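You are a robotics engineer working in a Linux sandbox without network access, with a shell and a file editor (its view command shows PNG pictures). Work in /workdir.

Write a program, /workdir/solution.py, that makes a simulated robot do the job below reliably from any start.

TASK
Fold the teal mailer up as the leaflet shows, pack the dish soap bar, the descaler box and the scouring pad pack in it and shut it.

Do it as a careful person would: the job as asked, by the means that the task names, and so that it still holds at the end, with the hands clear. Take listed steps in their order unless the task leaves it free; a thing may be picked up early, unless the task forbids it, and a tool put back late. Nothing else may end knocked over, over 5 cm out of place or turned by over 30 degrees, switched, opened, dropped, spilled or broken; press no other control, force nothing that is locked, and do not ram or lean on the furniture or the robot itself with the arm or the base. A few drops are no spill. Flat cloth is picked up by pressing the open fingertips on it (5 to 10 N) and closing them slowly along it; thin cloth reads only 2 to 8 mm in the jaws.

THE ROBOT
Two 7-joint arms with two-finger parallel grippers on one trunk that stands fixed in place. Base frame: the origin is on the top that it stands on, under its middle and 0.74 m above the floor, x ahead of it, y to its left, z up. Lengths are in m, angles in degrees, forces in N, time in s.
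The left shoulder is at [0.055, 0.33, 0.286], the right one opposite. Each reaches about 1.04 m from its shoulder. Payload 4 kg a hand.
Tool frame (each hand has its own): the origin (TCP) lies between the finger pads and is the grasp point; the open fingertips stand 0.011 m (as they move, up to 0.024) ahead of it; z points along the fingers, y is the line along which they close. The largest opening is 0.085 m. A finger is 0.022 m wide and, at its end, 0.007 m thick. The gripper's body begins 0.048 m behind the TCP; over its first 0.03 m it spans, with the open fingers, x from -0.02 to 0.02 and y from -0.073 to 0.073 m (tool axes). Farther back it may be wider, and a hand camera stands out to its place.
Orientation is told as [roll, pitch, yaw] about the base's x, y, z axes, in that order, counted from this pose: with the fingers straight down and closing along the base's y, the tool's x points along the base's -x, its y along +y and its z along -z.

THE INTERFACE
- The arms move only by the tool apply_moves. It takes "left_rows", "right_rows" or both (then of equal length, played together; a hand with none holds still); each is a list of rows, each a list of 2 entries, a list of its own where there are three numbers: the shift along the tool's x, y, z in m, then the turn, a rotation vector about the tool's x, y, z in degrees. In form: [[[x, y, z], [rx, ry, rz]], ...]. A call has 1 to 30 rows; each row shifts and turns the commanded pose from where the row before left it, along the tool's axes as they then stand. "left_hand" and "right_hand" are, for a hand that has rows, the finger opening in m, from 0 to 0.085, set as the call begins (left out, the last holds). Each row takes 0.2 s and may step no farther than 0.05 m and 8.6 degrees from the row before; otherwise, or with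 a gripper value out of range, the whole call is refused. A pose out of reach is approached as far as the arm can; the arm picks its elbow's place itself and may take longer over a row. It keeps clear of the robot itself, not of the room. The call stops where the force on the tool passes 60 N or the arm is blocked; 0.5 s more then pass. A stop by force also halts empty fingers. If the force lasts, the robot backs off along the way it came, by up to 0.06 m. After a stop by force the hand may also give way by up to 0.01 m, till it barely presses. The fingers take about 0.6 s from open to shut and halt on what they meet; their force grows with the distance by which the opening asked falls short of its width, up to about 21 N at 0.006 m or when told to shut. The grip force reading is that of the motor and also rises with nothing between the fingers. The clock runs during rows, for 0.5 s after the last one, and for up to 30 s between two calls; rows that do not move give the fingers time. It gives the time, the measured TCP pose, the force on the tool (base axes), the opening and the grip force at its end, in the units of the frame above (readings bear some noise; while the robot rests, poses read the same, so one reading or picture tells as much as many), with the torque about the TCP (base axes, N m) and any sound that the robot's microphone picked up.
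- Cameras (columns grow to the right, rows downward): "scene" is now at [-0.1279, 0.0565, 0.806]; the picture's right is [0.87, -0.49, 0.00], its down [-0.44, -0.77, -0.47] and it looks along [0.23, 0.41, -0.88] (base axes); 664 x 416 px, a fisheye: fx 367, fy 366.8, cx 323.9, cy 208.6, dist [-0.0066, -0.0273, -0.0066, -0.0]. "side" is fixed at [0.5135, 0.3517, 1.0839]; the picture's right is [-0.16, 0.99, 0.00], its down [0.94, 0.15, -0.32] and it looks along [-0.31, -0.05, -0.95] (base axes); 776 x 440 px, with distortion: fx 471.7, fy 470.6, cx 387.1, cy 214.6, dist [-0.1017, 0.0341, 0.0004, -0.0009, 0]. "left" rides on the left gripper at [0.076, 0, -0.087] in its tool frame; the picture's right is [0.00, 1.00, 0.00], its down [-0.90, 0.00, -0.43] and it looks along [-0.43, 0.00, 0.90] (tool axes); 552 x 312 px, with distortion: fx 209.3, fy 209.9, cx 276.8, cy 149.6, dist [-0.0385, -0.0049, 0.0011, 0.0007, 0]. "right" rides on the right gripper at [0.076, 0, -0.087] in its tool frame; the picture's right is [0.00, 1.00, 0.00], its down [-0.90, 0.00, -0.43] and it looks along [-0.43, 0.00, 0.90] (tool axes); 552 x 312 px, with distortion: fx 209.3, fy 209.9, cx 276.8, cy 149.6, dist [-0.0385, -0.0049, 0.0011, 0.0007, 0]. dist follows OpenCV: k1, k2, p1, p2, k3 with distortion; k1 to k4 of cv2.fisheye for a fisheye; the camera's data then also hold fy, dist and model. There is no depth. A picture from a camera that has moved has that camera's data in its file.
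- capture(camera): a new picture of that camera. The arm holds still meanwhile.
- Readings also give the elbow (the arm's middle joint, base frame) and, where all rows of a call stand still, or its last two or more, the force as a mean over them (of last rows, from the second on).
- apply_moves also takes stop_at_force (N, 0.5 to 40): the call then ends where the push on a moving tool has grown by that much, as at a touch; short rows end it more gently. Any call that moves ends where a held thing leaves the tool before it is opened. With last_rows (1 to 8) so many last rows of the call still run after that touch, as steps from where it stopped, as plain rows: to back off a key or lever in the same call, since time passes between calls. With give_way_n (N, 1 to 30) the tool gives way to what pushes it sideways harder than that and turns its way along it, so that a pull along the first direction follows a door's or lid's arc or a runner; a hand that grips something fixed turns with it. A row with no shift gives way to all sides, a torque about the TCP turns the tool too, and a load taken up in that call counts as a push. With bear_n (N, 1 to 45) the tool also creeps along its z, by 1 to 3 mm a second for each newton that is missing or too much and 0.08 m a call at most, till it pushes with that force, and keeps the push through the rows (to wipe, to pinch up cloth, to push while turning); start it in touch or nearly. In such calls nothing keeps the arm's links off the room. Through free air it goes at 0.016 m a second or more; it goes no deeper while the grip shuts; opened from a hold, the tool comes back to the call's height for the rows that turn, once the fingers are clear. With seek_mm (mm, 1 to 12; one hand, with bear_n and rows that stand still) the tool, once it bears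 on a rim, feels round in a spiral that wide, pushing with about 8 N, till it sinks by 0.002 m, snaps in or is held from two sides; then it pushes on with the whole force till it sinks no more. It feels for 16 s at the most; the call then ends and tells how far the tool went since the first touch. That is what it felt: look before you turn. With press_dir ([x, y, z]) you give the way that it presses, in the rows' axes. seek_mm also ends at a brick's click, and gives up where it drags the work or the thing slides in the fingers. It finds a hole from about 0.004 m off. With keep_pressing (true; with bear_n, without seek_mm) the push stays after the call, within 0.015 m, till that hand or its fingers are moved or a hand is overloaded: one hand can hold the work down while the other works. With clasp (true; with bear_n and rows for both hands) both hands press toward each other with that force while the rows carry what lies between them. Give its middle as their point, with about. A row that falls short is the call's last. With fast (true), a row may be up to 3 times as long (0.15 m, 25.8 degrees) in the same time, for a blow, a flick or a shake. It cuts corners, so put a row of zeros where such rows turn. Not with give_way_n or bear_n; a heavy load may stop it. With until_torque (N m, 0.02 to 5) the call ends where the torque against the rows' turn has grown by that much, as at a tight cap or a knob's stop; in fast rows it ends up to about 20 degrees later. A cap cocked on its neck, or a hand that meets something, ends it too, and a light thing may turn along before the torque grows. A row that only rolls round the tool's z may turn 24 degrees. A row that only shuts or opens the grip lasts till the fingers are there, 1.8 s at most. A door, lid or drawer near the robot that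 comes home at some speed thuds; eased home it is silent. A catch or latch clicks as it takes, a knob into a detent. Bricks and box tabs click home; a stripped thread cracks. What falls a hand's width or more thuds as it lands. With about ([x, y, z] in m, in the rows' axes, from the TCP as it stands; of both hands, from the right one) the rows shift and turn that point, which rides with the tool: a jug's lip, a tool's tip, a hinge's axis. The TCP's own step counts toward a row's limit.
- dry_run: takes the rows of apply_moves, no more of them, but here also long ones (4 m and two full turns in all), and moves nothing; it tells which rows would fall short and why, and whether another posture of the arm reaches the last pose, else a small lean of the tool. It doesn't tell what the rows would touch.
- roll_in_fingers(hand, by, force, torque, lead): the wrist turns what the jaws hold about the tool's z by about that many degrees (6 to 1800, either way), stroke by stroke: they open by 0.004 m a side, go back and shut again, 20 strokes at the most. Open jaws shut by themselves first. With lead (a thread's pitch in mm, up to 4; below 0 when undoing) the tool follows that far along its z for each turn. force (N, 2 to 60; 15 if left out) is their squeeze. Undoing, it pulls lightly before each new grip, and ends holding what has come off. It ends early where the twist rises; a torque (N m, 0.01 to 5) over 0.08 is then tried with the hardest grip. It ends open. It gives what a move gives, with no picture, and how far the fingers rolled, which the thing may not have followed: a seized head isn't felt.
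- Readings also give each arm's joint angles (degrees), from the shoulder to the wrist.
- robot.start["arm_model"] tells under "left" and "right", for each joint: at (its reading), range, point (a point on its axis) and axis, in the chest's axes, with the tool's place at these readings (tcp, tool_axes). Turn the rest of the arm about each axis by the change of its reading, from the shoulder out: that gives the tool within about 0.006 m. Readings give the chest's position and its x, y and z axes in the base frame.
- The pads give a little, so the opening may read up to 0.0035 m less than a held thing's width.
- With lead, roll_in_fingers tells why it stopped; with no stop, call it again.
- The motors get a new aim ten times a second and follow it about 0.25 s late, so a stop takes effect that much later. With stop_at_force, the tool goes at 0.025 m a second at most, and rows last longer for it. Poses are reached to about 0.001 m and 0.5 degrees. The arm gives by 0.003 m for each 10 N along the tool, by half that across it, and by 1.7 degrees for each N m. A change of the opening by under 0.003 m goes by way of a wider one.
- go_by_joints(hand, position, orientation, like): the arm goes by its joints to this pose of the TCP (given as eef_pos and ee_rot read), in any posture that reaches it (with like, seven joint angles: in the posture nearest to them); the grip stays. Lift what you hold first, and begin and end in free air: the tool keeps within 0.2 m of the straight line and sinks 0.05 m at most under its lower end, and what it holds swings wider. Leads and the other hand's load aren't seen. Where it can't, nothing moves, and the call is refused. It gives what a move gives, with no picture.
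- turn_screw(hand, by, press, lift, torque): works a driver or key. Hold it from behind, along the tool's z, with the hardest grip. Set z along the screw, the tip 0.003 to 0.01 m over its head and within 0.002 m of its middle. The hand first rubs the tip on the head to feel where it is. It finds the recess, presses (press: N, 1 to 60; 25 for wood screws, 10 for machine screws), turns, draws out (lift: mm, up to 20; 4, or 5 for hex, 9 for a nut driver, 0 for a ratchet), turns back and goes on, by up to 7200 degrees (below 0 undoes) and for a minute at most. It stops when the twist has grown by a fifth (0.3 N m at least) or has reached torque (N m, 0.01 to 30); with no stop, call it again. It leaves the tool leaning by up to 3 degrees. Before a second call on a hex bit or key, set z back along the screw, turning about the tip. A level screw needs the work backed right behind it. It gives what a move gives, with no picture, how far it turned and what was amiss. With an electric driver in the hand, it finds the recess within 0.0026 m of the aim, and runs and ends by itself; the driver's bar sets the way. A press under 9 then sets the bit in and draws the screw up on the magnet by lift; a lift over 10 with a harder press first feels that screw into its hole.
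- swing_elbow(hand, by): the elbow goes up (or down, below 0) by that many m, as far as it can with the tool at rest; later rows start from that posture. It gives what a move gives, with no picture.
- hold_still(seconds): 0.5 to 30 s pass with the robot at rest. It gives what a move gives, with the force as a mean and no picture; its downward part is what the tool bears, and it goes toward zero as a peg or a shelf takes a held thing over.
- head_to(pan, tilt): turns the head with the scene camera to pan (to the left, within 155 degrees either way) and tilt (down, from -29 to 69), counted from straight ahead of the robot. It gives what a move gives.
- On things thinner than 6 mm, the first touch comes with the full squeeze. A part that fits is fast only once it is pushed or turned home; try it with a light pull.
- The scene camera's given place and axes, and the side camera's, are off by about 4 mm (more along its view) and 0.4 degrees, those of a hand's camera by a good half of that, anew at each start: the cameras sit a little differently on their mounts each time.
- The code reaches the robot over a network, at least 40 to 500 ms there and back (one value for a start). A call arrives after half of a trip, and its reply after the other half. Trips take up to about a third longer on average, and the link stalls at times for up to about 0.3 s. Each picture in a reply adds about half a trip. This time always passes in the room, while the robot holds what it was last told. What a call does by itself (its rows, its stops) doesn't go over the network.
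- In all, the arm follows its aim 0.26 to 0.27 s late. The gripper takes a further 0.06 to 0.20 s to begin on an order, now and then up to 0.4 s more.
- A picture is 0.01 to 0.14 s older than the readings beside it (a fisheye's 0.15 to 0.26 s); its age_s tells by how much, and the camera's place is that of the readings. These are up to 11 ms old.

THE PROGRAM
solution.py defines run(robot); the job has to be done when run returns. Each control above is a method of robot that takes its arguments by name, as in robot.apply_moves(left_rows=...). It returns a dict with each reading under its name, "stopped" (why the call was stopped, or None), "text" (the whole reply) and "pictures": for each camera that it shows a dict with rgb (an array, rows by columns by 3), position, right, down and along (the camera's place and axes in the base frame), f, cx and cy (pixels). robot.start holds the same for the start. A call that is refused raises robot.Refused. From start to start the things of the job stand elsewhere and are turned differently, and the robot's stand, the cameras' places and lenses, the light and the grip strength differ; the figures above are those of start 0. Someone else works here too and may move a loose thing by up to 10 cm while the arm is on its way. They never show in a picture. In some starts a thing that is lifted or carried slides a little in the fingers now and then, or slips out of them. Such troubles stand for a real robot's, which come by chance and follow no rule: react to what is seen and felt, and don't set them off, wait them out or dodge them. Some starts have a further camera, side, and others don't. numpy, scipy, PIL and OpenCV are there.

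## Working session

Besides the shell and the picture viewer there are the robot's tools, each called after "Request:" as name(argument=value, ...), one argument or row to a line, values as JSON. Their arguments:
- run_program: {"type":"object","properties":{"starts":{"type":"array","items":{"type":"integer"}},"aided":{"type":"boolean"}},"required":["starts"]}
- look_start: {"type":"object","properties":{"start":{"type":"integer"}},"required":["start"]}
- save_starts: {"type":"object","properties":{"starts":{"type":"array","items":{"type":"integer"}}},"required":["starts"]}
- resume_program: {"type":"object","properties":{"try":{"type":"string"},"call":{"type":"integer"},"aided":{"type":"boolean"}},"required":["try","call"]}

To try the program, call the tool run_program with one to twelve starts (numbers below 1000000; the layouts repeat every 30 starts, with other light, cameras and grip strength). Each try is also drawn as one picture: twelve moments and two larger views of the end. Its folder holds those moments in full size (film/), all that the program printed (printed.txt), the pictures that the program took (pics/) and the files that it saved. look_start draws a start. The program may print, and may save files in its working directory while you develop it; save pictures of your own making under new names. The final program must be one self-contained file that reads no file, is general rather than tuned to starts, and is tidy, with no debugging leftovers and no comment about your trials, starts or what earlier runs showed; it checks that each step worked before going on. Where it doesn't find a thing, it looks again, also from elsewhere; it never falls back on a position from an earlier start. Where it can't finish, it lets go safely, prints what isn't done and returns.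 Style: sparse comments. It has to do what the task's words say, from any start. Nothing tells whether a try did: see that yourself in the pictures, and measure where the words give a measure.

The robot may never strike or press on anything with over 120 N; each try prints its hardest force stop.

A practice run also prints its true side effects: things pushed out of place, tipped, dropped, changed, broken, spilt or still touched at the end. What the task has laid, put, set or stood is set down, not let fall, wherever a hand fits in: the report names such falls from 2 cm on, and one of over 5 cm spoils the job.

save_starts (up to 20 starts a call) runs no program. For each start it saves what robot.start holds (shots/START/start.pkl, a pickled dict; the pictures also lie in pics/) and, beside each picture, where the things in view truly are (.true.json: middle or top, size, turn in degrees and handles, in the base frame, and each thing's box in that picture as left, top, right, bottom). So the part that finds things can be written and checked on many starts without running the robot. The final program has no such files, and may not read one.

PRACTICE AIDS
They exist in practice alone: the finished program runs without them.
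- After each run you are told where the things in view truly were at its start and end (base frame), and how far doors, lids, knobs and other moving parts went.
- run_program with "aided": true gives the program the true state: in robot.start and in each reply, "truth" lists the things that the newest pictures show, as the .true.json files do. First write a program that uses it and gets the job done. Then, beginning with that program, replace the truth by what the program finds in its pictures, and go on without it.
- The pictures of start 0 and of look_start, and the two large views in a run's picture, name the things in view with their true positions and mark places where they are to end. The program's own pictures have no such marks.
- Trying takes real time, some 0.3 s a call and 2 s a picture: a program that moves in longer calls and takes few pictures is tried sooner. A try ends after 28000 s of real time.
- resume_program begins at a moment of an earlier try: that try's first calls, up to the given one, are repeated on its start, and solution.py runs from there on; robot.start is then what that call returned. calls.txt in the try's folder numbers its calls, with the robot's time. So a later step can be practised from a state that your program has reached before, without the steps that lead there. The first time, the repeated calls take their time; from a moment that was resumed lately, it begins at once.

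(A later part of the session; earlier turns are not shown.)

```bash
cd /workdir; cat src/b_plan.py
```

```text
# ---------------------------------------------------------------- where to work

HOMES = {"left": hand_at((420, 280, 330)), "right": hand_at((420, -300, 330))}
LOOKOUTS = np.array([(0.1, 0.4, 0), (0.1, 0.1, 0), (0.1, -0.3, 0), (-0.05, 0.5, 0), (-0.05, 0.2, 0), (-0.05, -0.2, 0), (0.3, 0, 0)])
HANDLES = np.array([hand_at((u, -52.5, 38), (lean, 0), camera)
                    for u, lean in ((-45, -28), (-45, 0), (45, 0), (45, 28)) for camera in (0, 180)])
GRIPS = [(hand, hold) for hand in HANDS for hold in HANDLES]
MOVES = [(axis, way) for axis in (1, 2, 3) for way in (1, -1)]
REGRIP = 25
Plan = namedtuple("Plan", "cost hand picks hold legs", defaults=[None] * 4)


def pointing(points, leans=(18, 36), step=45):
    leans = [(0, 0)] + [(lean * cos(a), lean * sin(a)) for lean in leans for a in range(0, 360, step)]
    choices = [(point, lean, camera) for point in points for lean in leans for camera in range(0, 360, 90)]
    return hand_at(*map(np.array, zip(*choices)))


def pressing(points, shapes):
    """Ways to hold the mailer down on one of these points, clear of it in all these shapes."""
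    holds, swept = pointing(points), np.vstack([Mailer(ORIGIN, folds).cloud() for folds in shapes])
    return holds[clearance_to_points(apply(holds, HAND[:, :3]), swept) > 0.008]


def thinned(path, count=7):
    return path[np.union1d(np.linspace(0, len(path) - 1, count).round().astype(int), path[:, 2, 3].argmin())]


def cramped(room):
    return np.where(room > 0, 2500 * np.maximum(0.025 - room, 0), np.inf)


def spread(cost, toll):
    """Least cost of sliding the mailer to each place of a grid, for each hand and grip."""
    while True:
        nearer = np.min([np.roll(cost, way, axis) for axis, way in MOVES], 0)
        better = np.minimum(cost, np.minimum(nearer, cost.min(0) + REGRIP) + toll)
        if (better == cost).all():
            return cost
        cost = better


def legs_to(cost, node):
    """The cheapest way to a node as (grip, cells) legs."""
    legs = [(node[0], [node[1:]])]
    while True:
        nearer = min((tuple((node + way * np.eye(4, dtype=int)[axis]) % cost.shape) for axis, way in MOVES),
                     key=cost.__getitem__)
        regripped = (cost[(slice(None), *node[1:])].argmin(), *node[1:])
        if min(cost[nearer], cost[regripped] + REGRIP) >= cost[node]:
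            return [leg for leg in legs if len(leg[1]) > 1]
        node = nearer if cost[nearer] <= cost[regripped] + REGRIP else regripped
        if node[0] != legs[0][0]:
            legs.insert(0, (node[0], []))
        legs[0][1].insert(0, node[1:])


class Bench(Watch):
    """Brings the mailer and the hands into place for a look or a step."""

    def __init__(self, robot):
        super().__init__(robot)
        self.holder = self.hold = self.wanted = None
        self.doing, self.worker, self.cleared, self.failed = "looking round", "right", set(), []

    def manages(self, act, *args):
        try:
            act(*args)
        except Trouble as trouble:
            print(f"{self.doing}: {trouble}")
            return False
        return True

    def clutter(self, but=None):
        return np.vstack([self.walls] + [thing.cloud() for name, thing in self.things.items() if name != but])

    def obstacles(self, but=None):
        return np.vstack([self.clutter(but), self.mailer.cloud()])

    def make_way(self, hand, spheres):
        """Takes an idle arm clear of these spheres."""
        arms, points = self.arms, self.obstacles()
        if clearance(arms.spheres(hand)[:, :3], spheres) > 0.075:
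            return
        side = np.sign(SHOULDER[hand][1])
        spots = np.array([(x, side * y, z) for x in (250, 350, 450, 550) for y in range(50, 700, 100) for z in (250, 380)])
        poses = hand_at(spots, (0, 0), heading(spots / 1000 - SHOULDER[hand]))[:, None]
        centres, room = (x[:, 0] for x in arm_shape(hand, poses))
        gaps = np.min([clearance(centres, np.vstack([spheres, arms.spheres(other(hand))])),
                       clearance_to_points(centres, points)], 0)
        merit = np.minimum(gaps, 0.15) - 0.1 * norm(poses[:, 0, :3, 3] - arms.pose(hand)[:3, 3])
        arms.travel(hand, poses[np.argmax(np.where(room > 0.02, merit, -9))], points)

    def look_at(self, hand, point, distance=0.25, merit=lambda poses: 0):
        """Points a hand's camera at a point, and gets the free arms out of the head's line of sight."""
        arms, points = self.arms, self.obstacles()
        poses = (frame(point) @ pointing([ORIGIN], (18, 35, 50)) @ frame([0, 0, -distance]))[:, None]
        sight = np.linspace([*point, 0.12], [-0.1, 0, 0.8, 0], 12)
        if self.holder is None:
            self.manages(self.make_way, other(hand), sight)
        centres, room = (x[:, 0] for x in arms.shape(hand, poses))
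        room = np.min([room, clearance(centres, arms.spheres(other(hand))) - 0.02, clearance_to_points(centres, points) - 0.03], 0)
        cost = cramped(room) - 600 * np.minimum(clearance(centres, sight), 0.04) + np.abs(posture(hand, poses)[:, 0] - arms.joints(hand)).max(-1) / 4
        poses, cost = poses[room > 0], cost[room > 0]
        for path in poses[np.argsort(cost - merit(poses[:, 0]))[:3]]:
            if self.manages(arms.travel, hand, path, points):
                return

    def stand_back(self, hand, outcomes=()):
        """Looks at the mailer from where the first outcome differs from the others."""
        def contrast(poses):
            view, counts = self.view(hand), []
            for view.pose in poses @ np.linalg.inv(self.arms.pose(hand)) @ view.pose:
                free = ~view.discs(hiding_spheres(self.arms, None, [other(hand)]))
                first, *others = (view.draw(self.mailer.bent(folds).faces(view.eye)) & free for folds in outcomes)
                counts.append([np.count_nonzero((first ^ image)[:len(image) // 2]) for image in others])
            return np.array([100 * np.mean(np.minimum(count, 500) / 500) for count in counts])

        self.look_at(hand, self.mailer.at(0, 30, 40), 0.25, *[contrast][:len(outcomes)])

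    def calibrate(self):
        """Looks at the flat blank from several sides to learn how the cameras sit."""
        def novelty(poses):
            return np.min([90 * norm(poses[:, :3, 0] - pose[:3, 0]) for pose in taken], 0)

        for _ in range(3):
            self.see(views=[self.view("scene")])
            before, views = self.mailer, [self.view(camera) for camera in CAMERAS]
            for hand in HANDS:
                taken = [self.arms.pose(hand)]
                for distance in (0.3, 0.17, 0.27):
                    self.look_at(hand, before.at(0, 40, 0), distance, novelty)
                    taken.append(self.arms.pose(hand))
                    views.append(self.view(hand))
            views.append(self.view("scene"))
            self.see(views=views[-1:])
            if self.mailer.distance(before.place) < 0.005:
                break
        self.mounts = fit_mounts(self.mailer, self.mailer_masks(views))

    def accounts_for(self, name, views):
        if name == self.wanted and name not in self.things:
            if evidence(self.stack(name), self.thing_masks(name, self.mailer.at(0, 0, 0), views)) > 0.3:
                self.packed.append(name)
        if name not in self.packed and self.find(name, views) and name == self.wanted:
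            if (np.abs(self.mailer.local(self.things[name].frame[:3, 3])[:2]) < (80, 45)).all():
                del self.things[name]
                self.packed.append(name)
        return name in self.packed or name in self.things

    def survey(self, outcomes=(), needed=GOODS):
        """Finds the mailer and the loose things, from further places if need be."""
        views = self.views_of(self.mailer.cloud(above=-1))
        for point in apply(self.table.frame, LOOKOUTS):
            if self.manages(self.see, outcomes, views):
                if {name for name in SIZES if name in self.packed or self.accounts_for(name, views)} >= needed.keys():
                    return
            self.manages(self.let_go)
            hand = HANDS[int(point[1] < 0)]
            self.look_at(hand, point)
            views = [self.view("scene"), self.view(hand), *views[:6]]
        raise Trouble("not everything can be found")

    def take_stock(self):
        self.robot.head_to(pan=0, tilt=69)
        self.manages(self.find_table)
        for hand in sorted(HANDS, key=lambda hand: abs(self.arms.pose(hand)[1, 3])):
            self.manages(self.arms.travel, hand, [HOMES[hand]], self.walls)
        self.find_table()
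        self.survey()
        self.calibrate()
        self.find_table()
        if not self.manages(self.survey, (), SIZES):
            self.survey()

    def come(self, hand, path, grip=0):
        if self.holder == hand:
            self.let_go()
        if self.holder is None:
            on_the_way = arm_at(hand, np.linspace(self.arms.joints(hand), posture(hand, path)[0], 4)[1:3])
            self.make_way(other(hand), as_spheres(np.vstack([on_the_way, arm_shape(hand, thinned(path))[0]])).reshape(-1, 4))
        self.worker = hand
        self.arms.travel(hand, path, self.obstacles(), grip)

    def confirm(self):
        expected = self.mailer
        self.see()
        if self.holder and norm((self.mailer.frame @ self.hold - self.arms.pose(self.holder))[:3, 3]) > 0.012:
            self.hold = np.linalg.inv(self.mailer.frame) @ self.arms.pose(self.holder)
        if self.mailer.distance(expected.place) > 0.03:
            raise Trouble("the mailer is not where it was")

    def reach(self, hand, path, grip=0):
        """Brings a hand to the start of a path in the mailer's frame."""
        self.come(hand, self.mailer.frame @ path, grip)
        self.confirm()
        self.arms.approach(hand, self.mailer.frame @ path[0], grip)

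    def trace(self, hand, path, *pace, **options):
        return self.arms.follow(hand, self.mailer.frame @ path, *pace, **options)

    def release(self, hand):
        arms = self.arms
        if arms.holds(hand):
            if arms.opening(hand) > 0.03:
                self.manages(arms.feel, hand, -arms.aim[hand][2, 3] * UP, 3, 0.004)
            arms.ease(hand)
            arms.wait(hand, 3, np.clip(arms.opening(hand) + 0.015, 0.04, 0.085))
            arms.back_off(hand, 0.062)
        arms.leave(hand, self.obstacles())

    def let_go(self):
        hand, self.holder, self.hold = self.holder, None, None
        if hand:
            self.release(hand)
            folds = self.mailer.folds
            if folds["front"] == 90 and max(folds["side", 1], folds["side", -1]) < 80:
                self.mailer = self.mailer.bent({"front": 84})

    def grip_card(self, hand):
        self.arms.wait(hand, 4, 0)
        if not 0.0015 < self.arms.opening(hand) < 0.006:
            raise Trouble("the fingers did not get hold of the card")

    def reseat(self, hand):
        self.arms.wait(hand, 2, 0.008)
        self.grip_card(hand)

    def pinch(self, hand, path, aside=(0, 0, 0)):
        """Takes hold of card from its edge; aside is where that edge may be off the grip's plane."""
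        above = frame(aside) @ path[0] @ frame([[0, 0, -0.058], [0, 0, -0.015]])
        self.reach(hand, np.vstack([above, path]), 0.075)
        self.trace(hand, [above[1], path[0]])
        self.grip_card(hand)

    def take_handle(self, hand, hold, places):
        if self.holder != hand or not np.allclose(self.hold, hold):
            self.let_go()
            self.pinch(hand, np.linalg.inv(self.mailer.frame) @ lying(places) @ hold, (0, -0.011, 0))
            self.holder, self.hold = hand, hold
            self.mailer = self.mailer.bent({"front": 90}, 0)

    def hold_down(self, hand, hold):
        self.let_go()
        self.reach(hand, frame([0.008 * UP]) @ hold)
        self.holder, self.hold = hand, hold
        self.arms.wait(hand, 10, bear_n=30, keep_pressing=True, press_dir=(-hold[2, :3]).tolist())
        if self.arms.force(hand)[2] < 15:
            raise Trouble("the hand does not bear on the mailer")

    def carry(self, hand, hold, places):
        places = vec(*places.T[:2], np.unwrap(places[:, 2], period=360))
        places = np.vstack([places[:1]] * 2 + [places] + [places[-1:]] * 2).repeat(3, 0)
        places = np.vstack([places[0], uniform_filter1d(places, 9, axis=0)[5:-4]])
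        if self.holder != hand:
            self.let_go()
        some = places[np.linspace(0, len(places) - 1, 12).astype(int)]
        swept = np.vstack([self.mailer.moved(place).cloud()[::3] for place in some])
        self.make_way(other(hand), np.vstack([as_spheres(arm_shape(hand, lying(some) @ hold)[0]).reshape(-1, 4), vec(*swept.T, 0)]))
        self.take_handle(hand, hold, places)
        self.arms.follow(hand, lying(places) @ hold, 0.02, 8)
        self.mailer = self.mailer.moved(places[-1])
        self.reseat(hand)

    def drag(self, place):
        """Slides the flat blank under a fingertip. It follows only in part."""
        arms, way = self.arms, (place - self.mailer.place) * [1, 1, 0]
        way = unit(way) * min(1.4 * norm(way), 0.11)
        holds = frame(-0.02 * unit(way) @ self.mailer.axes) @ pointing([(0, 20, 11)])
        paths = frame([0 * way, way]) @ self.mailer.frame @ holds[:, None]
        cost = np.array([cramped(arm_shape(hand, paths)[1].min(-1)) + 20 * holds[:, 2, 2] for hand in HANDS])
        h, i = np.unravel_index(cost.argmin(), cost.shape)
        self.let_go()
        self.reach(HANDS[h], holds[i][None])
        arms.wait(HANDS[h], 8, bear_n=15, press_dir=(-holds[i, 2, :3]).tolist())
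        arms.shift(HANDS[h], way, 0.004, bear_n=15, press_dir=(-holds[i, 2, :3]).tolist())
        self.stand_back(HANDS[h])
        self.see()

    def room_at(self, places, shapes=({},)):
        """How far the mailer, in these shapes, would be from the robot's posts, the table's edge and each other thing."""
        own = np.vstack([self.mailer.bent(folds).moved(ORIGIN).cloud(above=-1) for folds in shapes])
        into = np.linalg.inv(lying(places))

        def gap(own, points):
            return cKDTree(own * [1, 1, 0]).query(apply(into, points[points[:, 2] < 0.01]), distance_upper_bound=0.1)[0].min(-1, initial=0.1)

        return np.array([gap(own[own[:, 2] > 0.008], POSTS) - 0.065, self.footing(places, 70, (10, 45)), gap(own, self.walls) - 0.015]
                        + [gap(own[own[:, 2] < 0.06], thing.cloud()) - 0.012 for thing in self.things.values()])

    def footing(self, places, u, vs):
        return self.on_table(apply(lying(places), np.array([(s * u, v, 0) for s in (1, -1) for v in vs]) / 1000)).min(-1)

    def free_places(self):
        """A grid of places through the present one, and how much room the mailer has in each."""
        (x, y, yaw), pitch = self.mailer.place, 0.025 - 0.001 * len(self.failed)
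        xs, ys = (at + pitch * np.arange(min((low - at) // pitch, -2), max((high - at) // pitch, 2) + 1)
                  for at, low, high in ((x, 0.1, 0.5), (y, -0.48, 0.15)))
        places = vec(*np.meshgrid(xs, ys, yaw + np.linspace(0, 360, 30 + len(self.failed), False), indexing="ij"))
        here = (np.abs(xs - x).argmin(), np.abs(ys - y).argmin(), 0)
        room = self.room_at(places)
        escape = 0.008 - 0.2 * self.mailer.distance(places)
        room = np.min([np.maximum(gap, np.minimum(gap - gap[here] + escape, 0.005)) for gap in room], 0)
        room[[0, -1]] = room[:, [0, -1]] = -1
        return places, room, here

    def sliding_costs(self, flat):
        places, room, here = self.free_places()
        cost, toll = np.full((2, len(GRIPS)) + room.shape, np.inf, np.float32)
        for i, (hand, hold) in enumerate(GRIPS):
            held = self.holder == hand and np.allclose(self.hold, hold)
            if not held and abs(hold[0, 2]) > 0.1 and 30 < self.mailer.folds["side", np.sign(hold[0, 3])] < 78:
                continue
            if flat:
                cost[i][here], toll[i, ..., 0] = REGRIP, 1 + cramped(room[..., 0]) / 20
                continue
            spare = self.arms.shape(hand, self.mailer.frame @ hold @ frame([-0.058 * UP, ORIGIN]))[1].min()
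            cost[i][here] = 0 if held else REGRIP + np.interp(spare, [-0.1, 0, 0.015], [2000, 80, 0])
            poses = (lying(places[room > 0]) @ hold)[:, None]
            q = posture(hand, poses)
            spare = np.where((np.abs(q[..., 4]) < 120) & (q[..., 5] > 15), self.arms.shape(hand, poses)[1], -1)[:, 0]
            toll[i][room > 0] = 1 + cramped(np.minimum(spare, room[room > 0])) / 20
        return places, spread(cost, toll), here

    def arm_along(self, hand, path):
        """As arm_shape, but the fingertips may sink below the table's top only beyond its front edge."""
        centres, room = self.arms.shape(hand, path)
        tips = path[..., :3, 3] + TIP * path[..., :3, 2]
        return centres, np.where(tips[..., 2] < -0.004, np.minimum(room, 2 * (self.beyond(tips) - 0.022)), room)

    def plan(self, stages, holds=None, shapes=({},), suits=None, hands=HANDS, flat=False):
        """Finds where a hand can follow one path of each stage while the other has one of the holds.

        The shapes are the folds that the mailer goes through.
        """
        places, cost, here = self.sliding_costs(flat)
        fits = np.isfinite(cost.min(0)) & (suits(places) if suits else self.footing(places, 82, [-20]) > 0)
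        fits[fits] = self.room_at(places[fits], shapes)[0] > 0
        cells, best, clutter = np.argwhere(fits), Plan(np.inf), self.clutter()
        if not len(cells):
            return best
        frames, fares = lying(places[tuple(cells.T)]), cost[(slice(None), *cells.T)] + 10 * (cells != here).any(-1)
        dislike = sum(25 * (mailer.distance(places[tuple(cells.T)]) < 0.05) for mailer in self.failed[1:])
        if holds is HANDLES:
            fares = [fares[[grip[0] != hand for grip in GRIPS]] for hand in hands]
        else:
            fares = [fares.min(0, keepdims=True) * (cells != here).any(-1)] * len(hands)
        fares = np.array(fares) + dislike
        rough = [np.min([np.max([self.arm_along(hand, frames[:, None] @ thinned(path, 5))[1].min(-1) for path in stage], 0)
                         for stage in stages], 0) for hand in hands]
        bounds = np.min(fares, 1) + cramped(np.array(rough))
        for h, c in zip(*np.unravel_index(np.argsort(bounds, None)[:1500], bounds.shape)):
            if bounds[h, c] >= best.cost - 3:
                break
            hand, cell = hands[h], tuple(cells[c])
            arms = [[self.arm_along(hand, frames[c] @ path) for path in stage] for stage in stages]
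            picks = [np.argmax([min(spare.min(), 0.025) for _, spare in stage]) for stage in arms]
            centres, spare = map(np.concatenate, zip(*(stage[i] for stage, i in zip(arms, picks))))
            totals = fares[h][:, c] + cramped(min(spare.min(), clearance_to_points(centres, clutter).min() + 0.005))
            if holds is not None and totals.min() < best.cost:
                holding, spare = (x[:, 0] for x in arm_shape(other(hand), (frames[c] @ holds)[:, None]))
                spare = [spare, clearance(holding, as_spheres(centres[::2]).reshape(-1, 4)), clearance_to_points(holding, clutter),
                         self.on_table(holding[:, 0]) + np.where(holds[:, 2, 3] > 0.04, 1, -0.01)]
                totals = totals + cramped(np.min(spare, 0)) + 20 * (1 + holds[:, 2, 2])
            if totals.min() < best.cost:
                i = totals.argmin()
                grip = HANDS.index(other(hand)) * len(HANDLES) + i if holds is HANDLES else cost[(slice(None), *cell)].argmin()
                legs = [(*GRIPS[g], places[tuple(np.transpose(leg))]) for g, leg in legs_to(cost, (grip, *cell))]
                best = Plan(totals[i], hand, picks, None if holds is None else holds[i], legs)
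        return best

    def set_up(self, stages, holds=None, *terms, flat=False, **more):
        """Slides the mailer as planned. Tells the working hand, the number of its path in each stage, and the other's hold."""
        for _ in range(8):
            plan = self.plan(stages, holds, *terms, flat=flat, **more)
            if plan.cost == np.inf:
                raise NoRoom("no place where the hands can do the step")
            if not (flat and plan.legs):
                break
            self.drag(plan.legs[-1][2][-1])
        else:
            raise Trouble("the blank does not follow the finger")
        for leg in plan.legs:
            self.carry(*leg)
        if holds is HANDLES:
            self.take_handle(other(plan.hand), plan.hold, [self.mailer.place])
        return plan.hand, plan.picks, plan.hold

    def haul_path(self, hand, starts, ends, but):
        """The lowest good way for a held thing from one of these poses to its partner, and that pair's number."""
        points, t = self.obstacles(but), np.linspace(0, 1, 25)[:, None]
        low = points[len(self.walls):]
        vias = vec(*np.meshgrid(np.arange(0.1, 0.75, 0.1), np.arange(-0.4, 0.65, 0.1)), 0).reshape(-1, 1, 3)
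        ways = []
        for i, (a, b) in enumerate(zip(starts, ends)):
            line = (1 - t) ** 2 * a[:3, 3] + 2 * t * (1 - t) * vias + t ** 2 * b[:3, 3]
            below = np.where(norm(line[..., None, :2] - low[:, :2]) < 0.095, low[:, 2], 0).max(-1, initial=0)
            line[..., 2] = a[2, 3] + below + 0.015
            paths = frame(line, a[:3, :3] @ rot(turn_between(a, b) * t))
            centres, room = arm_shape(hand, paths)
            room = np.minimum(room, self.arms.shape(hand, b[None])[1])
            cost = (cramped(np.minimum(room, clearance_to_points(centres, points, 4)).min(-1)) + 300 * below.mean(-1)
                    + 30 * norm(np.diff(line, axis=1)).sum(-1) + 600 * np.maximum(0.06 - self.on_table(line), 0).mean(-1))
            ways.append((cost.min() + 100 * (1 + a[2, 2]), i, np.array([a, *paths[cost.argmin()], b])))
        cost, i, path = min(ways, default=(np.inf, None, None))
        return (i, path) if cost < np.inf else (None, None)
```

```bash
cd /workdir; grep -n '' runs/074_start131/log.txt | grep -v 'see \|REFUSED' | tail -n 75 | cut -c1-200
```

```text
118:rolled #634 t1174 L-6.1,-2.3,1.1 R11.1,5.8,26.4 M330,-248,90 tilt1 t-=98 i-=58
120:== locking a side
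121:carry left 10 [  0.354  -0.345 137.023]
123:set_up r 354 -345 137 [0, 0] 0.038 (array([ 56., -52.,  59.]), array([ 0.47, -0.  ]), 180) 78.4 s
126:g22.5 z27.9 #692 t1287 L-1.1,-2.0,0.5 R0.5,2.6,7.0 M358,-346,137 t-=90 i-=74
127:g17.6 z28.8 #694 t1290 L1.2,-3.1,0.7 R-1.9,3.5,7.0 M358,-346,137 t-=77 i-=93
128:g16.6 z28.8 #695 t1293 L1.5,-3.1,0.7 R-1.3,2.7,6.7 M358,-346,137 t-=75 i-=96
129:g9.6 z28.3 #696 t1296 L1.3,-2.7,1.2 R-1.8,2.1,18.2 M357,-346,137 t-=70 i-=110
130:   >> heard: click, click
131:g9.6 z6.8 #697 t1299 L1.3,-2.2,1.4 R-0.7,0.5,22.4 M357,-346,137 t-=88 i-=93
133:== creasing the tuck
134:set_up r 359 -349 137 [1] 0.082 (array([ 56., -52.,  59.]), array([ 0.47, -0.  ]), 180) 2.3 s
137:== folding a wing in
138:carry left 4 [  0.356  -0.348 460.582]
139:set_up l 356 -348 101 [0] 0.032 (array([-35., 140., 167.]), array([-0.  , -0.16]), 0) 17.9 s
143:== folding a wing in
144:set_up r 362 -351 100 [0] 0.033 (array([ 41., 133., 174.]), array([ 0.26, -0.19]), 3) 1.3 s
148:== packing the dish soap bar
149:rake l
150:aside di 4 23 -7
152:found dis 105 226 -4 e4
153:packing the dish soap bar: the dish soap bar is not where it was
155:aside di 27 1 240
157:carry left 4 [  0.367  -0.284 100.102]
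159:set_up l 367 -284 100 [4] 0.031 None 30.7 s
160:held -1.5 [-0.4 -0.2  7.9]
163:== packing the descaler box
164:set_up r 367 -283 99 [0] 0.068 None 0.9 s
165:held -2.5 [-2.3  0.1  7.7]
168:== packing the scouring pad pack
169:set_up r 363 -287 97 [0] 0.068 None 1.0 s
170:held 0.0 [-1.1  0.4  8.3]
173:== shutting the lid
174:carry right 7 [  0.338  -0.287 397.589]
176:set_up r 338 -287 38 [0] 0.037 None 25.5 s
178:led #1038 t1950 L-0.2,-0.0,-0.1 R-0.8,-0.4,12.3 M360,-306,33 tilt4 li=36 tu=129
179:turned #1040 t1954 L-0.3,-0.4,-0.9 R1.7,9.5,24.4 M366,-319,32 ba=91 li=-17
180:pressed 0.1116 #1043 t1960 L0.1,-0.2,0.0 R-2.5,3.7,13.2 M366,-318,33 li=-13
181:shutting the lid: the right fingers shut on something
183:carry left 4 [ 0.371 -0.251 55.822]
185:set_up r 371 -251 56 [0] 0.042 None 30.5 s
187:led #1094 t2059 L0.2,-0.1,-0.0 R0.5,1.3,2.4 M369,-249,57 li=55 tu=115 i+=94
188:turned #1096 t2063 L0.2,-0.5,-0.3 R-1.4,1.9,11.9 M376,-254,54 li=50 tu=106
189:pressed 0.1026 #1099 t2069 L-0.2,0.1,-0.1 R-2.5,2.3,12.5 M377,-254,55 fr=83 li=55 tu=103
190:   >> stopped in row 2 (right hand): the held thing left the tool; the commanded pose is now the measured one
191:shutting the lid: the right fingers shut on something
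193:set_up r 404 -267 55 [0] 0.052 None 1.1 s
195:led #1126 t2114 L0.0,0.0,0.0 R0.6,1.0,2.1 M401,-267,54 li=53 tu=116
196:turned #1128 t2118 L-0.1,-0.2,-0.1 R0.3,3.2,15.4 M410,-273,54 li=46 tu=105
197:pressed 0.0883 #1131 t2126 L-0.1,-0.1,0.1 R-2.4,0.1,13.9 M412,-274,55 li=65 tu=108
198:   >> stopped in row 1 (right hand): the held thing left the tool; the commanded pose is now the measured one
200:set_up r 421 -276 54 [0] 0.059 None 1.1 s
202:led #1154 t2167 L-0.1,-0.2,0.1 R0.2,1.1,2.3 M420,-277,54 li=56 tu=114
203:turned #1156 t2171 L-0.1,0.2,-0.1 R1.0,0.3,4.3 M425,-281,54 tilt2 tu=102
204:pressed 0.0524 #1159 t2179 L0.0,0.1,0.0 R2.4,0.7,6.9 M429,-288,54 tilt15 li=92 tu=88
205:   >> stopped in row 1 (right hand): the held thing left the tool; the commanded pose is now the measured one
207:set_up r 432 -289 54 [0] 0.072 None 1.2 s
209:led #1182 t2217 L-0.2,0.0,-0.0 R-0.0,0.0,0.3 M427,-287,56 li=60 tu=106
210:turned #1184 t2220 L-0.5,0.9,0.7 R0.5,-0.2,2.2 M427,-289,55 li=66 tu=102
211:pressed 0.0517 #1187 t2228 L-0.0,0.1,0.1 R2.5,1.0,7.2 M428,-296,56 tilt17 li=92 tu=88
213:set_up l 429 -295 55 [0] 0.025 None 1.4 s
215:led #1211 t2268 L0.0,0.4,1.8 R0.1,0.0,0.0 M428,-296,55 
216:turned #1213 t2269 L-0.3,0.3,2.0 R0.1,0.2,0.3 M428,-296,55 
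217:pressed 0.0481 #1216 t2278 L2.8,0.3,7.2 R0.1,0.0,0.0 M432,-309,56 tilt19 li=92 tu=88
218:   >> stopped in row 1 (left hand): the held thing left the tool; the commanded pose is now the measured one
219:   >> heard: thud, thud
220:shutting the lid: the mailer is not in sight
221:shutting the lid: the mailer is not in sight
222:shutting the lid: the mailer is not in sight
223:shutting the lid: the mailer is not in sight
224:shutting the lid: the mailer is not in sight
225:shutting the lid: the mailer is not in sight
226:shutting the lid: the mailer is not in sight
227:shutting the lid: not everything can be found
228:NOT DONE
```

View /workdir/runs/074_start131/film.png

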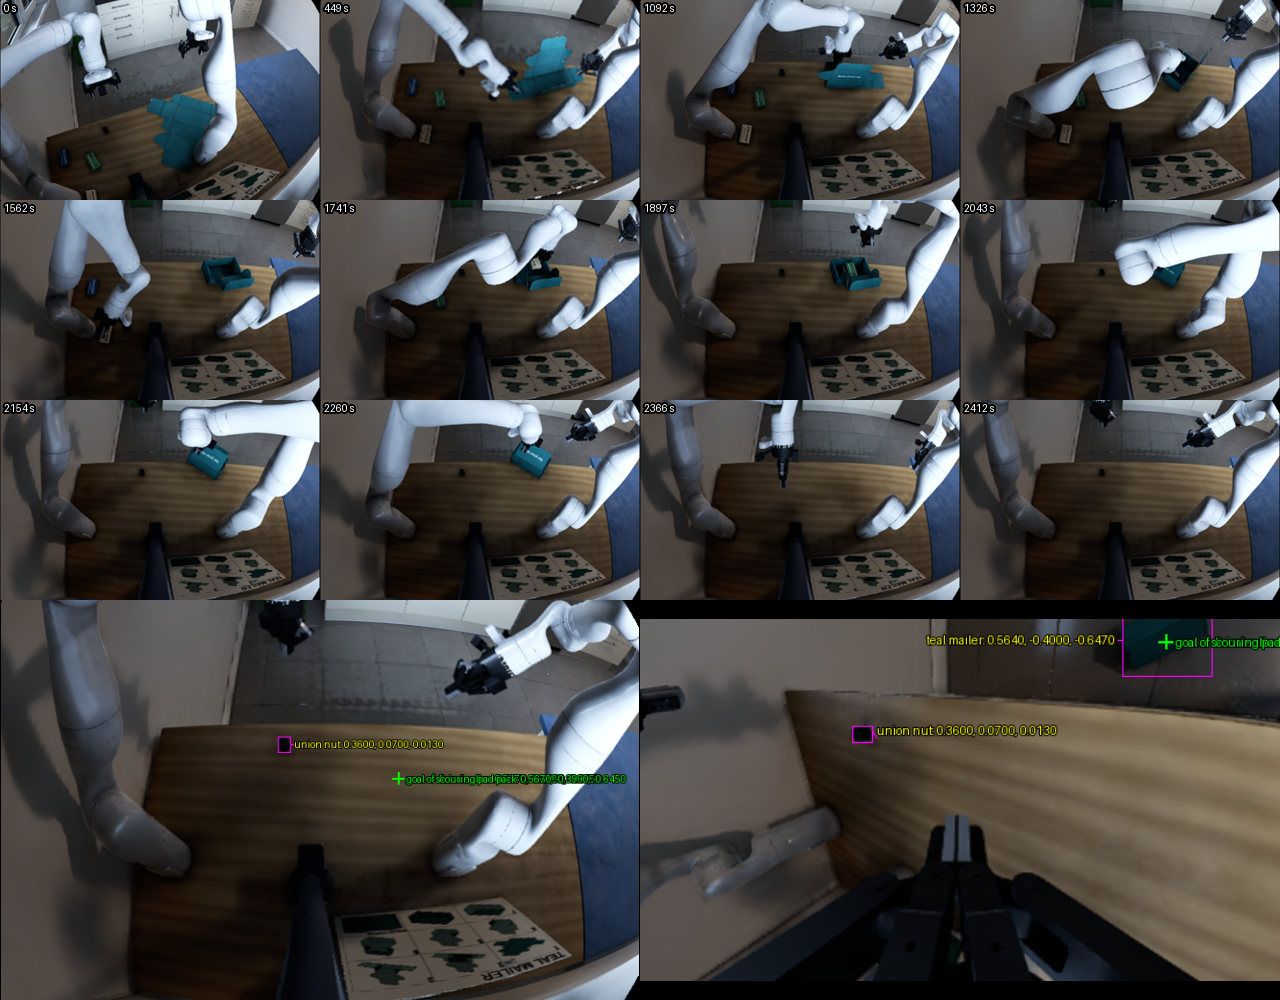

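```bash
cd /workdir; sed -n 137,147p runs/074_start131/log.txt | cut -c1-220;  sed -n 170,218p runs/074_start131/log.txt | grep see | cut -c1-260; cat dev/aid.py | head -128; cat dev/rd.py dev/pp.py; ls runs/074_start131/pics | tail -90 | tr '\n' ' '
```

```text
== folding a wing in
carry left 4 [  0.356  -0.348 460.582]
set_up l 356 -348 101 [0] 0.032 (array([-35., 140., 167.]), array([-0.  , -0.16]), 0) 17.9 s
  see sr 0.03 e1,-2,-1 #748 t1392 L-0.1,0.1,0.1 R-0.2,0.1,-0.1 M357,-351,101 
  see slr 0.02 e-3,-3,-1 #760 t1414 L0.2,-0.0,0.1 R-0.0,0.1,0.2 M360,-350,101 t+=86
 see slr 0.02 {w+=94} e-2,-2,-1 #773 t1440 L-0.1,0.1,0.1 R-0.1,0.4,0.3 M360,-350,101 w+=95
== folding a wing in
set_up r 362 -351 100 [0] 0.033 (array([ 41., 133., 174.]), array([ 0.26, -0.19]), 3) 1.3 s
  see slr 0.03 e-1,-1,-0 #791 t1479 L-0.1,0.0,0.0 R0.1,-0.0,-0.2 M360,-350,101 
  see slr 0.02 e-1,-3,-0 #802 t1500 L-0.0,0.1,0.4 R-0.1,0.3,0.1 M365,-349,101 
 see slr 0.03 {w-=93} e-0,-3,-1 #814 t1522 L-0.1,0.2,0.6 R0.0,-0.1,0.1 M365,-349,101 w-=91
  see slr 0.05 e-4,1,-1 #995 t1864 L-0.5,-0.0,-0.3 R0.9,0.7,-0.3 M364,-284,99 
  see slr 0.05 e-3,1,-1 #1008 t1885 L-0.1,-0.0,0.0 R0.3,-0.1,0.1 M364,-284,99 
  see slr 0.04 e-4,1,-2 #1015 t1897 L0.4,-0.2,0.1 R0.3,-0.3,0.1 M364,-284,99 
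  see slr 0.04 e0,1,-1 #1033 t1932 L-0.1,-0.1,-0.1 R-0.3,0.3,0.1 M343,-285,38 
 see slr 0.08 {ba=97 li=-8 tu=100} e1,1,-1 #1058 t1981 L-0.2,0.3,-0.0 R0.1,0.0,-0.2 M395,-300,57 li=2 tu=97
  see slr 0.05 e0,4,-1 #1068 t2003 L0.1,-0.0,-0.0 R0.2,0.0,0.2 M395,-300,57 
  see slr 0.04 e0,1,-1 #1089 t2043 L0.2,0.1,-0.1 R-0.1,0.0,-0.3 M371,-250,56 li=-2
 see slr 0.04 {ba=88 li=21 tu=96} e1,-4,-0 #1115 t2090 L-0.2,0.1,0.3 R-0.1,-0.3,0.0 M400,-266,55 li=16 tu=97
  see slr 0.05 e0,-3,-0 #1122 t2101 L0.1,0.3,-0.2 R-0.0,-0.3,-0.1 M400,-266,55 
 see slr 0.07 {ba=90 li=25 tu=97} e1,-1,-1 #1142 t2140 L0.1,-0.0,-0.2 R0.1,-0.1,-0.1 M420,-276,55 li=25 tu=96
  see slr 0.05 e0,-3,-1 #1150 t2154 L0.0,-0.1,-0.3 R0.0,0.1,-0.1 M420,-276,55 
 see slr 0.05 {ba=92 li=52 tu=105} e2,-0,-0 #1171 t2194 L0.0,0.2,0.1 R0.1,-0.0,-0.0 M431,-290,54 li=54 tu=102
  see slr 0.04 e1,-3,1 #1178 t2205 L-0.3,0.1,0.0 R0.4,-0.4,0.2 M431,-290,54 
 see slr 0.04 {ba=91 li=61 tu=106} e1,-0,-0 #1198 t2242 L-0.1,-0.3,-0.3 R-0.1,-0.1,-0.1 M428,-296,55 li=61 tu=102
  see slr 0.02 e0,-0,-0 #1207 t2259 L-0.1,-0.5,0.1 R-0.2,0.0,-0.0 M428,-296,55 


import builtins, time, pickle
np.set_printoptions(suppress=True,legacy='1.25')
def print(*a):
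    with open('log.txt','a') as f: builtins.print(*a,file=f)
NAMES={'front wall':'front','back wall':'back','lid':'lid','tuck flap':'tuck'}
for s_,w_ in((1,'right'),(-1,'left')):
    for a_,b_ in(('front ear',)*2,('back ear',)*2,('lid wing','wing'),('outer wall','side'),('wall top','top'),('inner wall','inner')): NAMES[w_+' '+a_]=(b_,s_)
short=lambda n:n[:2] if isinstance(n,str) else ''.join(w[0] for w in n[0].split())+'+-'[n[1]<0]
class Spy:
    def __init__(s,r):
        s._r=r;s.start=r.start;s.Refused=r.Refused;s.T={};s.fresh=set();s.note(r.start);s.n=0;pickle.dump({a:b for a,b in r.start.items() if a!='pictures'},open('start.pkl','wb'))
    def note(s,o):
        t=o.get('truth') or [];t=t['things'] if isinstance(t,dict) else t
        s.fresh={x['name'] for x in t};s.T.update({x['name']:x for x in t})
    def __getattr__(s,k):
        def f(**kw):
            try:o=getattr(s._r,k)(**kw)
            except s.Refused as e:
                print('   REFUSED',k,str(e)[:100],np.round(kw.get('like',[])));raise
            s.note(o);s.n+=1
            if k!='capture':pickle.dump({a:b for a,b in o.items() if a not in('pictures','truth')},open('readings.pkl','ab'))
            for l in o['text'].split('\n'):
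                if k!='capture' and not l.startswith(('left_','right_','time_s','chest','head','stops so far','hardest press','left joints','right joints')) and 'as at a touch' not in l and not('stop_at_force' in kw and l.startswith('stopped')):print('   >>',l[:150])
            return o
        return f
    def mailer(s):
        m=s.T['teal mailer'];return Mailer([*m['centre'][:2],m['yaw']],{n:s.T['teal mailer '+k]['now'] for k,n in NAMES.items() if 'teal mailer '+k in s.T})
def show(A,tag,*cams):
    r=A.robot;fresh=set(r.fresh)
    for c in cams: r.capture(camera=c);fresh|=r.fresh
    if 'teal mailer' not in r.T: return print(tag,A.reading['time_s'])
    pickle.dump(r.T,open('truth.pkl','ab'));m=r.mailer();t=r.T['teal mailer'];f=lambda h:','.join(f'{x:.1f}' for x in m.axes.T@A.force(h))
    now={short(n):round(m.folds[n]) for k,n in NAMES.items() if 'teal mailer '+k in r.T}
    ch=' '.join(f'{k}={v}' for k,v in now.items() if abs(v-show.old.get(k,0))>1)
    show.old.update({k:v for k,v in now.items() if abs(v-show.old.get(k,0))>1})
    print(tag,f"#{r.n} t{A.reading['time_s']:.0f} L{f('left')} R{f('right')} M{m.place[0]*1e3:.0f},{m.place[1]*1e3:.0f},{m.place[2]:.0f}"+(f" tilt{t['tilt']}" if t['tilt'] else ''),ch)
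    return m
show.old={}
def joints(A,h): print(h,np.round(A.joints(h)),np.round(posture(h,A.pose(h)[None])[0]))
def room(h,path): print('room',h,np.round(arm_shape(h,np.array(path))[1],3))
def guard(f):
    def run(robot):
        try:f(Aided(Spy(robot)))
        except Exception as e:
            import traceback;print('DONE') if isinstance(e,SystemError) else print(repr(e),[(x.name,x.lineno) for x in traceback.extract_tb(e.__traceback__)][1:])
    return run
def truth_things(r):return {k.replace('union ',''):Thing([*t['centre'][:2],t.get('yaw',0)],t['size']) for k,t in r.T.items() if k in GOODS or k=='union nut'}
def off(m,t):return np.r_[(m.place-t.place)[:2]@t.frame[:2,:2]*1e3,wrap(m.place[2]-t.place[2])]
def record(s,tag,views,**more):
    if s.fake:return
    V=[dict(camera=v.camera,picture=dict(v.picture,rgb=cv2.imencode('.png',v.picture['rgb'])[1]),reading=v.reading) for v in views]
    pickle.dump(dict(tag=tag,n=s.robot.n,doing=s.doing,views=V,truth=s.robot.T,**more,**s.state()),open('looks.pkl','ab'))
class Aided(Job):
    skip=until=None
    def __init__(s,r):
        Job.__init__(s,r);s.fake=type(r._r).__name__=='Fake'
    def state(s):
        return dict(mailer=(s.mailer.place,s.mailer.folds,s.mailer.expected),mounts=s.mounts,table=s.table.place,things={k:t.place for k,t in s.things.items()},packed=list(s.packed),holder=s.holder,hold=s.hold,worker=s.worker,wanted=s.wanted,asked=dict(s.arms.asked))
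    def restore(s,d):
        s.mailer=Mailer(*d['mailer']);s.table=Thing(d['table'],TABLE);s.walls=apply(s.table.frame,WALLS);s.things={k:Thing(p,SIZES[k]) for k,p in d['things'].items()};s.arms.asked=d['asked']
        for k in('mounts','packed','holder','hold','worker','wanted'):setattr(s,k,d[k])
    def note(s,tag,*cams):
        fake(s.arms,s.mailer);return show(s.arms,tag,*cams[:bool(s.robot.T)])
    def view(s,c):
        if s.fake:return View(c,s.robot._r.picture(c),np.eye(4),hiding_spheres(s.arms,c))
        v=Job.view(s,c);v.reading={a:b for a,b in s.arms.reading.items() if a not in('pictures','truth','text')};return v
    def see(s,outcomes=(),views=None,carried=()):
        if s.fake:return
        views=views or s.views_of(s.mailer.cloud(above=-1));record(s,'see',views,outcomes=outcomes)
        Job.see(s,outcomes,views,carried);m=s.mailer;tag='  see '+''.join(v.camera[0] for v in views)+' %.2f'%mismatch(m,s.mailer_masks(views,carried))
        if outcomes:tag=tag[1:]+' {'+' '.join('%s=%.0f'%(short(k),m.folds[k]) for k in outcomes[0])+'}'
        if 'teal mailer' in s.robot.T:show(s.arms,tag+' e%.0f,%.0f,%.0f'%tuple(off(m,s.robot.mailer())))
        else:print(tag,'#%d t%.0f M%.0f,%.0f,%.0f'%(s.robot.n,s.arms.reading['time_s'],*m.place*[1e3,1e3,1]))
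    def find(s,name,views):
        if s.fake:
            if name not in s.things:s.packed.append(name)
            return name in s.things
        last=s.things.get(name)
        if len(views)==2 and name==s.wanted:record(s,'thing',views,name=name)
        ok=Job.find(s,name,views);t=truth_things(s.robot).get(name)
        if not ok:print('lost',name)
        elif not last or norm(off(s.things[name],last)[:2])>15:print('found',name[:3],*np.round(s.things[name].place*[1e3,1e3,1]).astype(int),'e%.0f'%norm(off(s.things[name],t)[:2]) if t else '')
        return ok
    def see_held(s,hand,name,hold):
        if s.fake:return hold,None
        h,g=Job.see_held(s,hand,name,hold);print('held %.1f'%(1e3*(h-hold)[0,3]),np.round(1e3*apply(np.linalg.inv(g.frame),[s.robot.T[name]['centre']])[0],1) if name in s.robot.T else '');return h,g
    def mailer_masks(s,views,carried=()):
        if len(views)==10:record(s,'calib',views)
        return Job.mailer_masks(s,views,carried)
    def calibrate(s):
        Job.calibrate(s)
        if s.fake:s.mounts=dict.fromkeys(CAMERAS,np.eye(4))
    def find_table(s):
        n=truth_things(s.robot).get('nut')
        if n:n=n.place[:2];d=unit([1,-1 if min(abs(n[0]-x) for x in(.31,.36,.41))>.002 else 0]);t=Thing([*(n-d*.275-np.array([-d[1],d[0]])*.235),heading(d)],TABLE)
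        if s.fake:s.table=t;s.walls=apply(t.frame,WALLS);s.mailer=s.robot.mailer();s.things=truth_things(s.robot);return
        Job.find_table(s);print('table',np.round(off(s.table,t),1) if n is not None else s.table.place)
    def do(s,what,*a):
        if s.skip and not what.startswith(s.skip):return
        s.skip=None
        if s.until and what.startswith(s.until):raise SystemError('DONE')
        print('==',what);Job.do(s,what,*a)
    def awkwardness(s,k):
        c=0 if s.skip else Job.awkwardness(s,k);print(round(c));return c
    def drag(s,place):
        p=s.mailer.place;Job.drag(s,place)
        if s.fake:s.mailer=s.mailer.moved(p+(place-p)*min(.95,.075/norm(place-p)))
        print('drag',np.round(place,3),np.round(s.mailer.place,3))
    def move_aside(s,name):
        Job.move_aside(s,name);print('aside',name[:2],*np.round(s.things[name].place*[100,100,1]).astype(int))
    def rake(s,name):
        Job.rake(s,name);t=s.things[name]
        if s.fake:
            tip=apply(s.arms.aim[s.worker],[[0,0,TIP]])[0];w=(tip-t.place)*[1,1,0];L=lying(t.place)[:3,:3];w=w+unit(w)*(np.abs(unit(w)@L)@t.size/2+.007);s.things[name]=Thing(t.place+w,t.size)
        print('rake',s.worker[0])
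    def set_up(s,*a,**k):
        t=time.time();r=Job.set_up(s,*a,**k);h,way,hold=r;T=s.mailer.frame
        print('set_up',h[0],*np.round(s.mailer.place*[1e3,1e3,1]).astype(int),way,min(round(s.arm_along(h,T@p[i])[1].min(),3) for p,i in zip(a[0],way)),None if hold is None else (np.round(hold[:3,3]*1e3),np.round(-hold[:2,2],2),round(heading(hold[:,0]))),round(time.time()-t,1),'s');return r
    def carry(s,h,hold,places):
        print('carry',h,len(places),np.round(places[-1],3));Job.carry(s,h,hold,places)
def fake(A,m):
    if type(A.robot._r).__name__=='Fake':
        A.robot._r.r['truth']=[dict(name='teal mailer',centre=[*m.place[:2],0],yaw=m.place[2],tilt=0)]+[dict(name='teal mailer '+k,now=m.folds[n]) for k,n in NAMES.items()]
def seed(A,folds):
    for k,n in NAMES.items():
        if n in folds: A.robot.T.setdefault('teal mailer '+k,dict(name='teal mailer '+k,now=folds[n]))
# dev/rd.py START l|r a b : fingertip in the mailer frame (as of the nearest earlier look) for times a..b of the newest run of that start
import sys;sys.path.insert(0,'/workdir/dev');a=sys.argv[1:]
from data import *
d=sorted(glob.glob('/workdir/runs/*_start'+a[0]))[-1]
h={'l':'left','r':'right'}[a[1]];R=many(d+'/readings.pkl');L=[(l['views'][0]['reading']['time_s'],true(l) if l['truth'] else Mailer(*l['mailer'])) for l in many(d+'/looks.pkl')]
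for r in R:
    if not float(a[2])<=r['time_s']<=float(a[3]):continue
    M=[m for t,m in L if t<=max(r['time_s'],L[0][0])][-1]
    Q=Rotation.from_euler('xyz',r[h+'_ee_rot'],degrees=True).as_matrix()@DOWNWARD
    print(round(r['time_s']),*np.round(M.local(r[h+'_eef_pos']+Q[:,2]*TIP),1),'| g',round(r[h+'_gripper_width']*1000,1),'F',*np.round(r[h+'_wrist_force']@M.axes,1),(r['stopped'] or '')[11:18])
# dev/pp.py START cols n1 n2 ... : sheet of the program's pictures (by number) ; f<k> for film frames
import sys;sys.path.insert(0,'/workdir/dev');a=sys.argv[1:]
from data import *
d=sorted(glob.glob('/workdir/runs/*_start'+a[0]))[-1]
F=[f for n in a[2:] for f in sorted(glob.glob(d+'/pics/%03d_*.png'%int(n)))]
print([f.split('/')[-1] for f in F]);sheet([(255*(cv2.imread(f)[...,::-1]/255.)**.7).astype(np.uint8) for f in F],int(a[1]),1300//int(a[1]))
807_left.json 807_left.png 808_right.json 808_right.png 824_scene.json 824_scene.png 825_left.json 825_left.png 826_right.json 826_right.png 835_scene.json 835_scene.png 836_left.json 836_left.png 837_right.json 837_right.png 842_right.json 842_right.png 847_scene.json 847_scene.png 848_left.json 848_left.png 849_right.json 849_right.png 866_scene.json 866_scene.png 867_left.json 867_left.png 876_scene.json 876_scene.png 877_left.json 877_left.png 878_right.json 878_right.png 882_scene.json 882_scene.png 883_left.json 883_left.png 891_scene.json 891_scene.png 892_left.json 892_left.png 893_right.json 893_right.png 904_scene.json 904_scene.png 905_left.json 905_left.png 921_scene.json 921_scene.png 922_left.json 922_left.png 923_right.json 923_right.png 930_scene.json 930_scene.png 931_left.json 931_left.png 932_right.json 932_right.png 952_scene.json 952_scene.png 953_left.json 953_left.png 960_left.json 960_left.png 961_scene.json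 961_scene.png 962_left.json 962_left.png 963_right.json 963_right.png 975_scene.json 975_scene.png 976_left.json 976_left.png 977_right.json 977_right.png 987_scene.json 987_scene.png 988_right.json 988_right.png 995_right.json 995_right.png 996_scene.json 996_scene.png 997_left.json 997_left.png 998_right.json 998_right.png 
```

```bash
cd /workdir; ls runs/074_start131/pics | grep png | grep '^1[0-9][0-9][0-9]' | tr '\n' ' '; python3 dev/rd.py 131 r 1930 1982;  python3 dev/rd.py 131 r 2043 2075
```

```text
1009_scene.png 1010_left.png 1011_right.png 1019_scene.png 1020_right.png 1027_right.png 1028_scene.png 1029_left.png 1030_right.png 1041_scene.png 1042_left.png 1043_right.png 1048_scene.png 1049_left.png 1050_right.png 1066_scene.png 1067_left.png 1068_right.png 1073_right.png 1075_right.png 1078_right.png 1081_right.png 1091_scene.png 1092_left.png 1093_right.png 1101_scene.png 1102_left.png 1103_right.png 1122_scene.png 1123_left.png 1124_right.png 1129_right.png 1131_right.png 1134_right.png 1138_right.png 1148_scene.png 1149_left.png 1150_right.png 1155_scene.png 1156_left.png 1157_right.png 1161_right.png 1163_right.png 1166_right.png 1170_right.png 1175_scene.png 1176_left.png 1177_right.png 1183_scene.png 1184_left.png 1185_right.png 1189_right.png 1191_right.png 1194_right.png 1199_right.png 1204_scene.png 1205_left.png 1206_right.png 1211_scene.png 1212_left.png 1213_right.png 1217_right.png 1219_right.png 1222_right.png 1226_right.png 1231_scene.png 1232_left.png 1233_right.png 1240_scene.png 1241_left.png 1242_right.png 1246_left.png 1248_left.png 1251_left.png 1255_left.png 1260_scene.png 1261_left.png 1262_right.png 1266_scene.png 1267_left.png 1271_scene.png 1272_right.png 1276_scene.png 1277_right.png 1281_scene.png 1282_left.png 1286_scene.png 1287_left.png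 1291_scene.png 1292_right.png 1301_scene.png 1302_right.png 1930 193.6 59.1 242.1 | g 0.0 F 0.6 -0.8 0.0 
1932 59.2 185.5 242.3 | g 0.0 F -0.8 -0.7 -0.1 
1936 33.4 190.6 157.6 | g 60.2 F -0.8 -0.0 -0.2 
1943 31.9 20.5 130.2 | g 60.9 F -0.9 0.8 2.2 
1948 31.7 -9.0 90.8 | g 61.0 F -2.1 -0.4 12.9 
1950 31.7 -9.1 90.8 | g 61.7 F -1.6 -0.4 12.7 
1954 33.1 -11.6 115.5 | g 60.1 F 2.6 9.2 24.4 
1956 32.2 -12.0 114.9 | g 60.1 F 0.1 2.3 3.8 row 4 (
1960 32.9 -12.7 114.4 | g 60.1 F -1.1 4.9 15.0 
1962 32.2 -15.3 117.4 | g 60.1 F -0.4 0.7 -1.7 
1964 33.2 -13.9 168.0 | g 60.1 F 0.1 -0.6 -2.3 
1966 33.0 -14.2 167.7 | g 60.1 F 0.8 0.2 -1.7 
1969 32.9 -14.2 167.9 | g 11.6 F 0.4 -0.0 -2.3 
1970 32.9 -14.1 167.9 | g 11.6 F 0.1 0.1 -2.4 
1972 32.7 -14.5 167.9 | g 60.5 F -0.4 0.0 -0.4 
1974 32.3 -14.4 228.3 | g 60.5 F 0.4 -0.7 -0.2 
1975 32.3 -14.6 228.0 | g 60.5 F 0.8 -0.3 -0.1 
1976 32.3 -14.6 227.9 | g 0.1 F -0.3 -0.3 0.0 
1980 61.3 -16.5 277.6 | g 0.1 F 0.1 0.2 -0.4 
1981 37.5 16.5 277.9 | g 0.1 F -0.1 0.0 -0.5 
2043 34.2 111.3 212.3 | g 0.1 F -0.1 -0.3 0.2 
2047 32.4 102.4 184.6 | g 60.1 F 0.3 -0.2 -0.1 
2054 30.0 -2.1 103.0 | g 60.5 F -0.5 -0.2 1.9 
2056 30.5 -8.3 86.0 | g 60.8 F -0.6 1.5 2.7 
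2059 30.5 -8.3 85.8 | g 60.8 F 0.8 1.5 2.1 
2063 29.6 -15.7 112.3 | g 61.6 F -1.3 1.9 11.9 
2065 30.0 -18.8 108.3 | g 59.3 F -0.9 0.4 6.0 row 6 (
2069 30.4 -20.0 104.8 | g 61.9 F -3.2 1.9 14.1 
2072 30.5 -21.6 109.6 | g 60.6 F -0.5 -0.2 2.3 row 2 (
2073 30.4 -19.3 111.3 | g 61.5 F -1.2 1.6 1.3 
```

```bash
cd /workdir; python3 dev/pp.py 131 3 1050 1068 1073 1075 1081 1093 1103 1124 1129 1131 1134 1150
```

```text
['1050_right.png', '1068_right.png', '1073_right.png', '1075_right.png', '1081_right.png', '1093_right.png', '1103_right.png', '1124_right.png', '1129_right.png', '1131_right.png', '1134_right.png', '1150_right.png']
```

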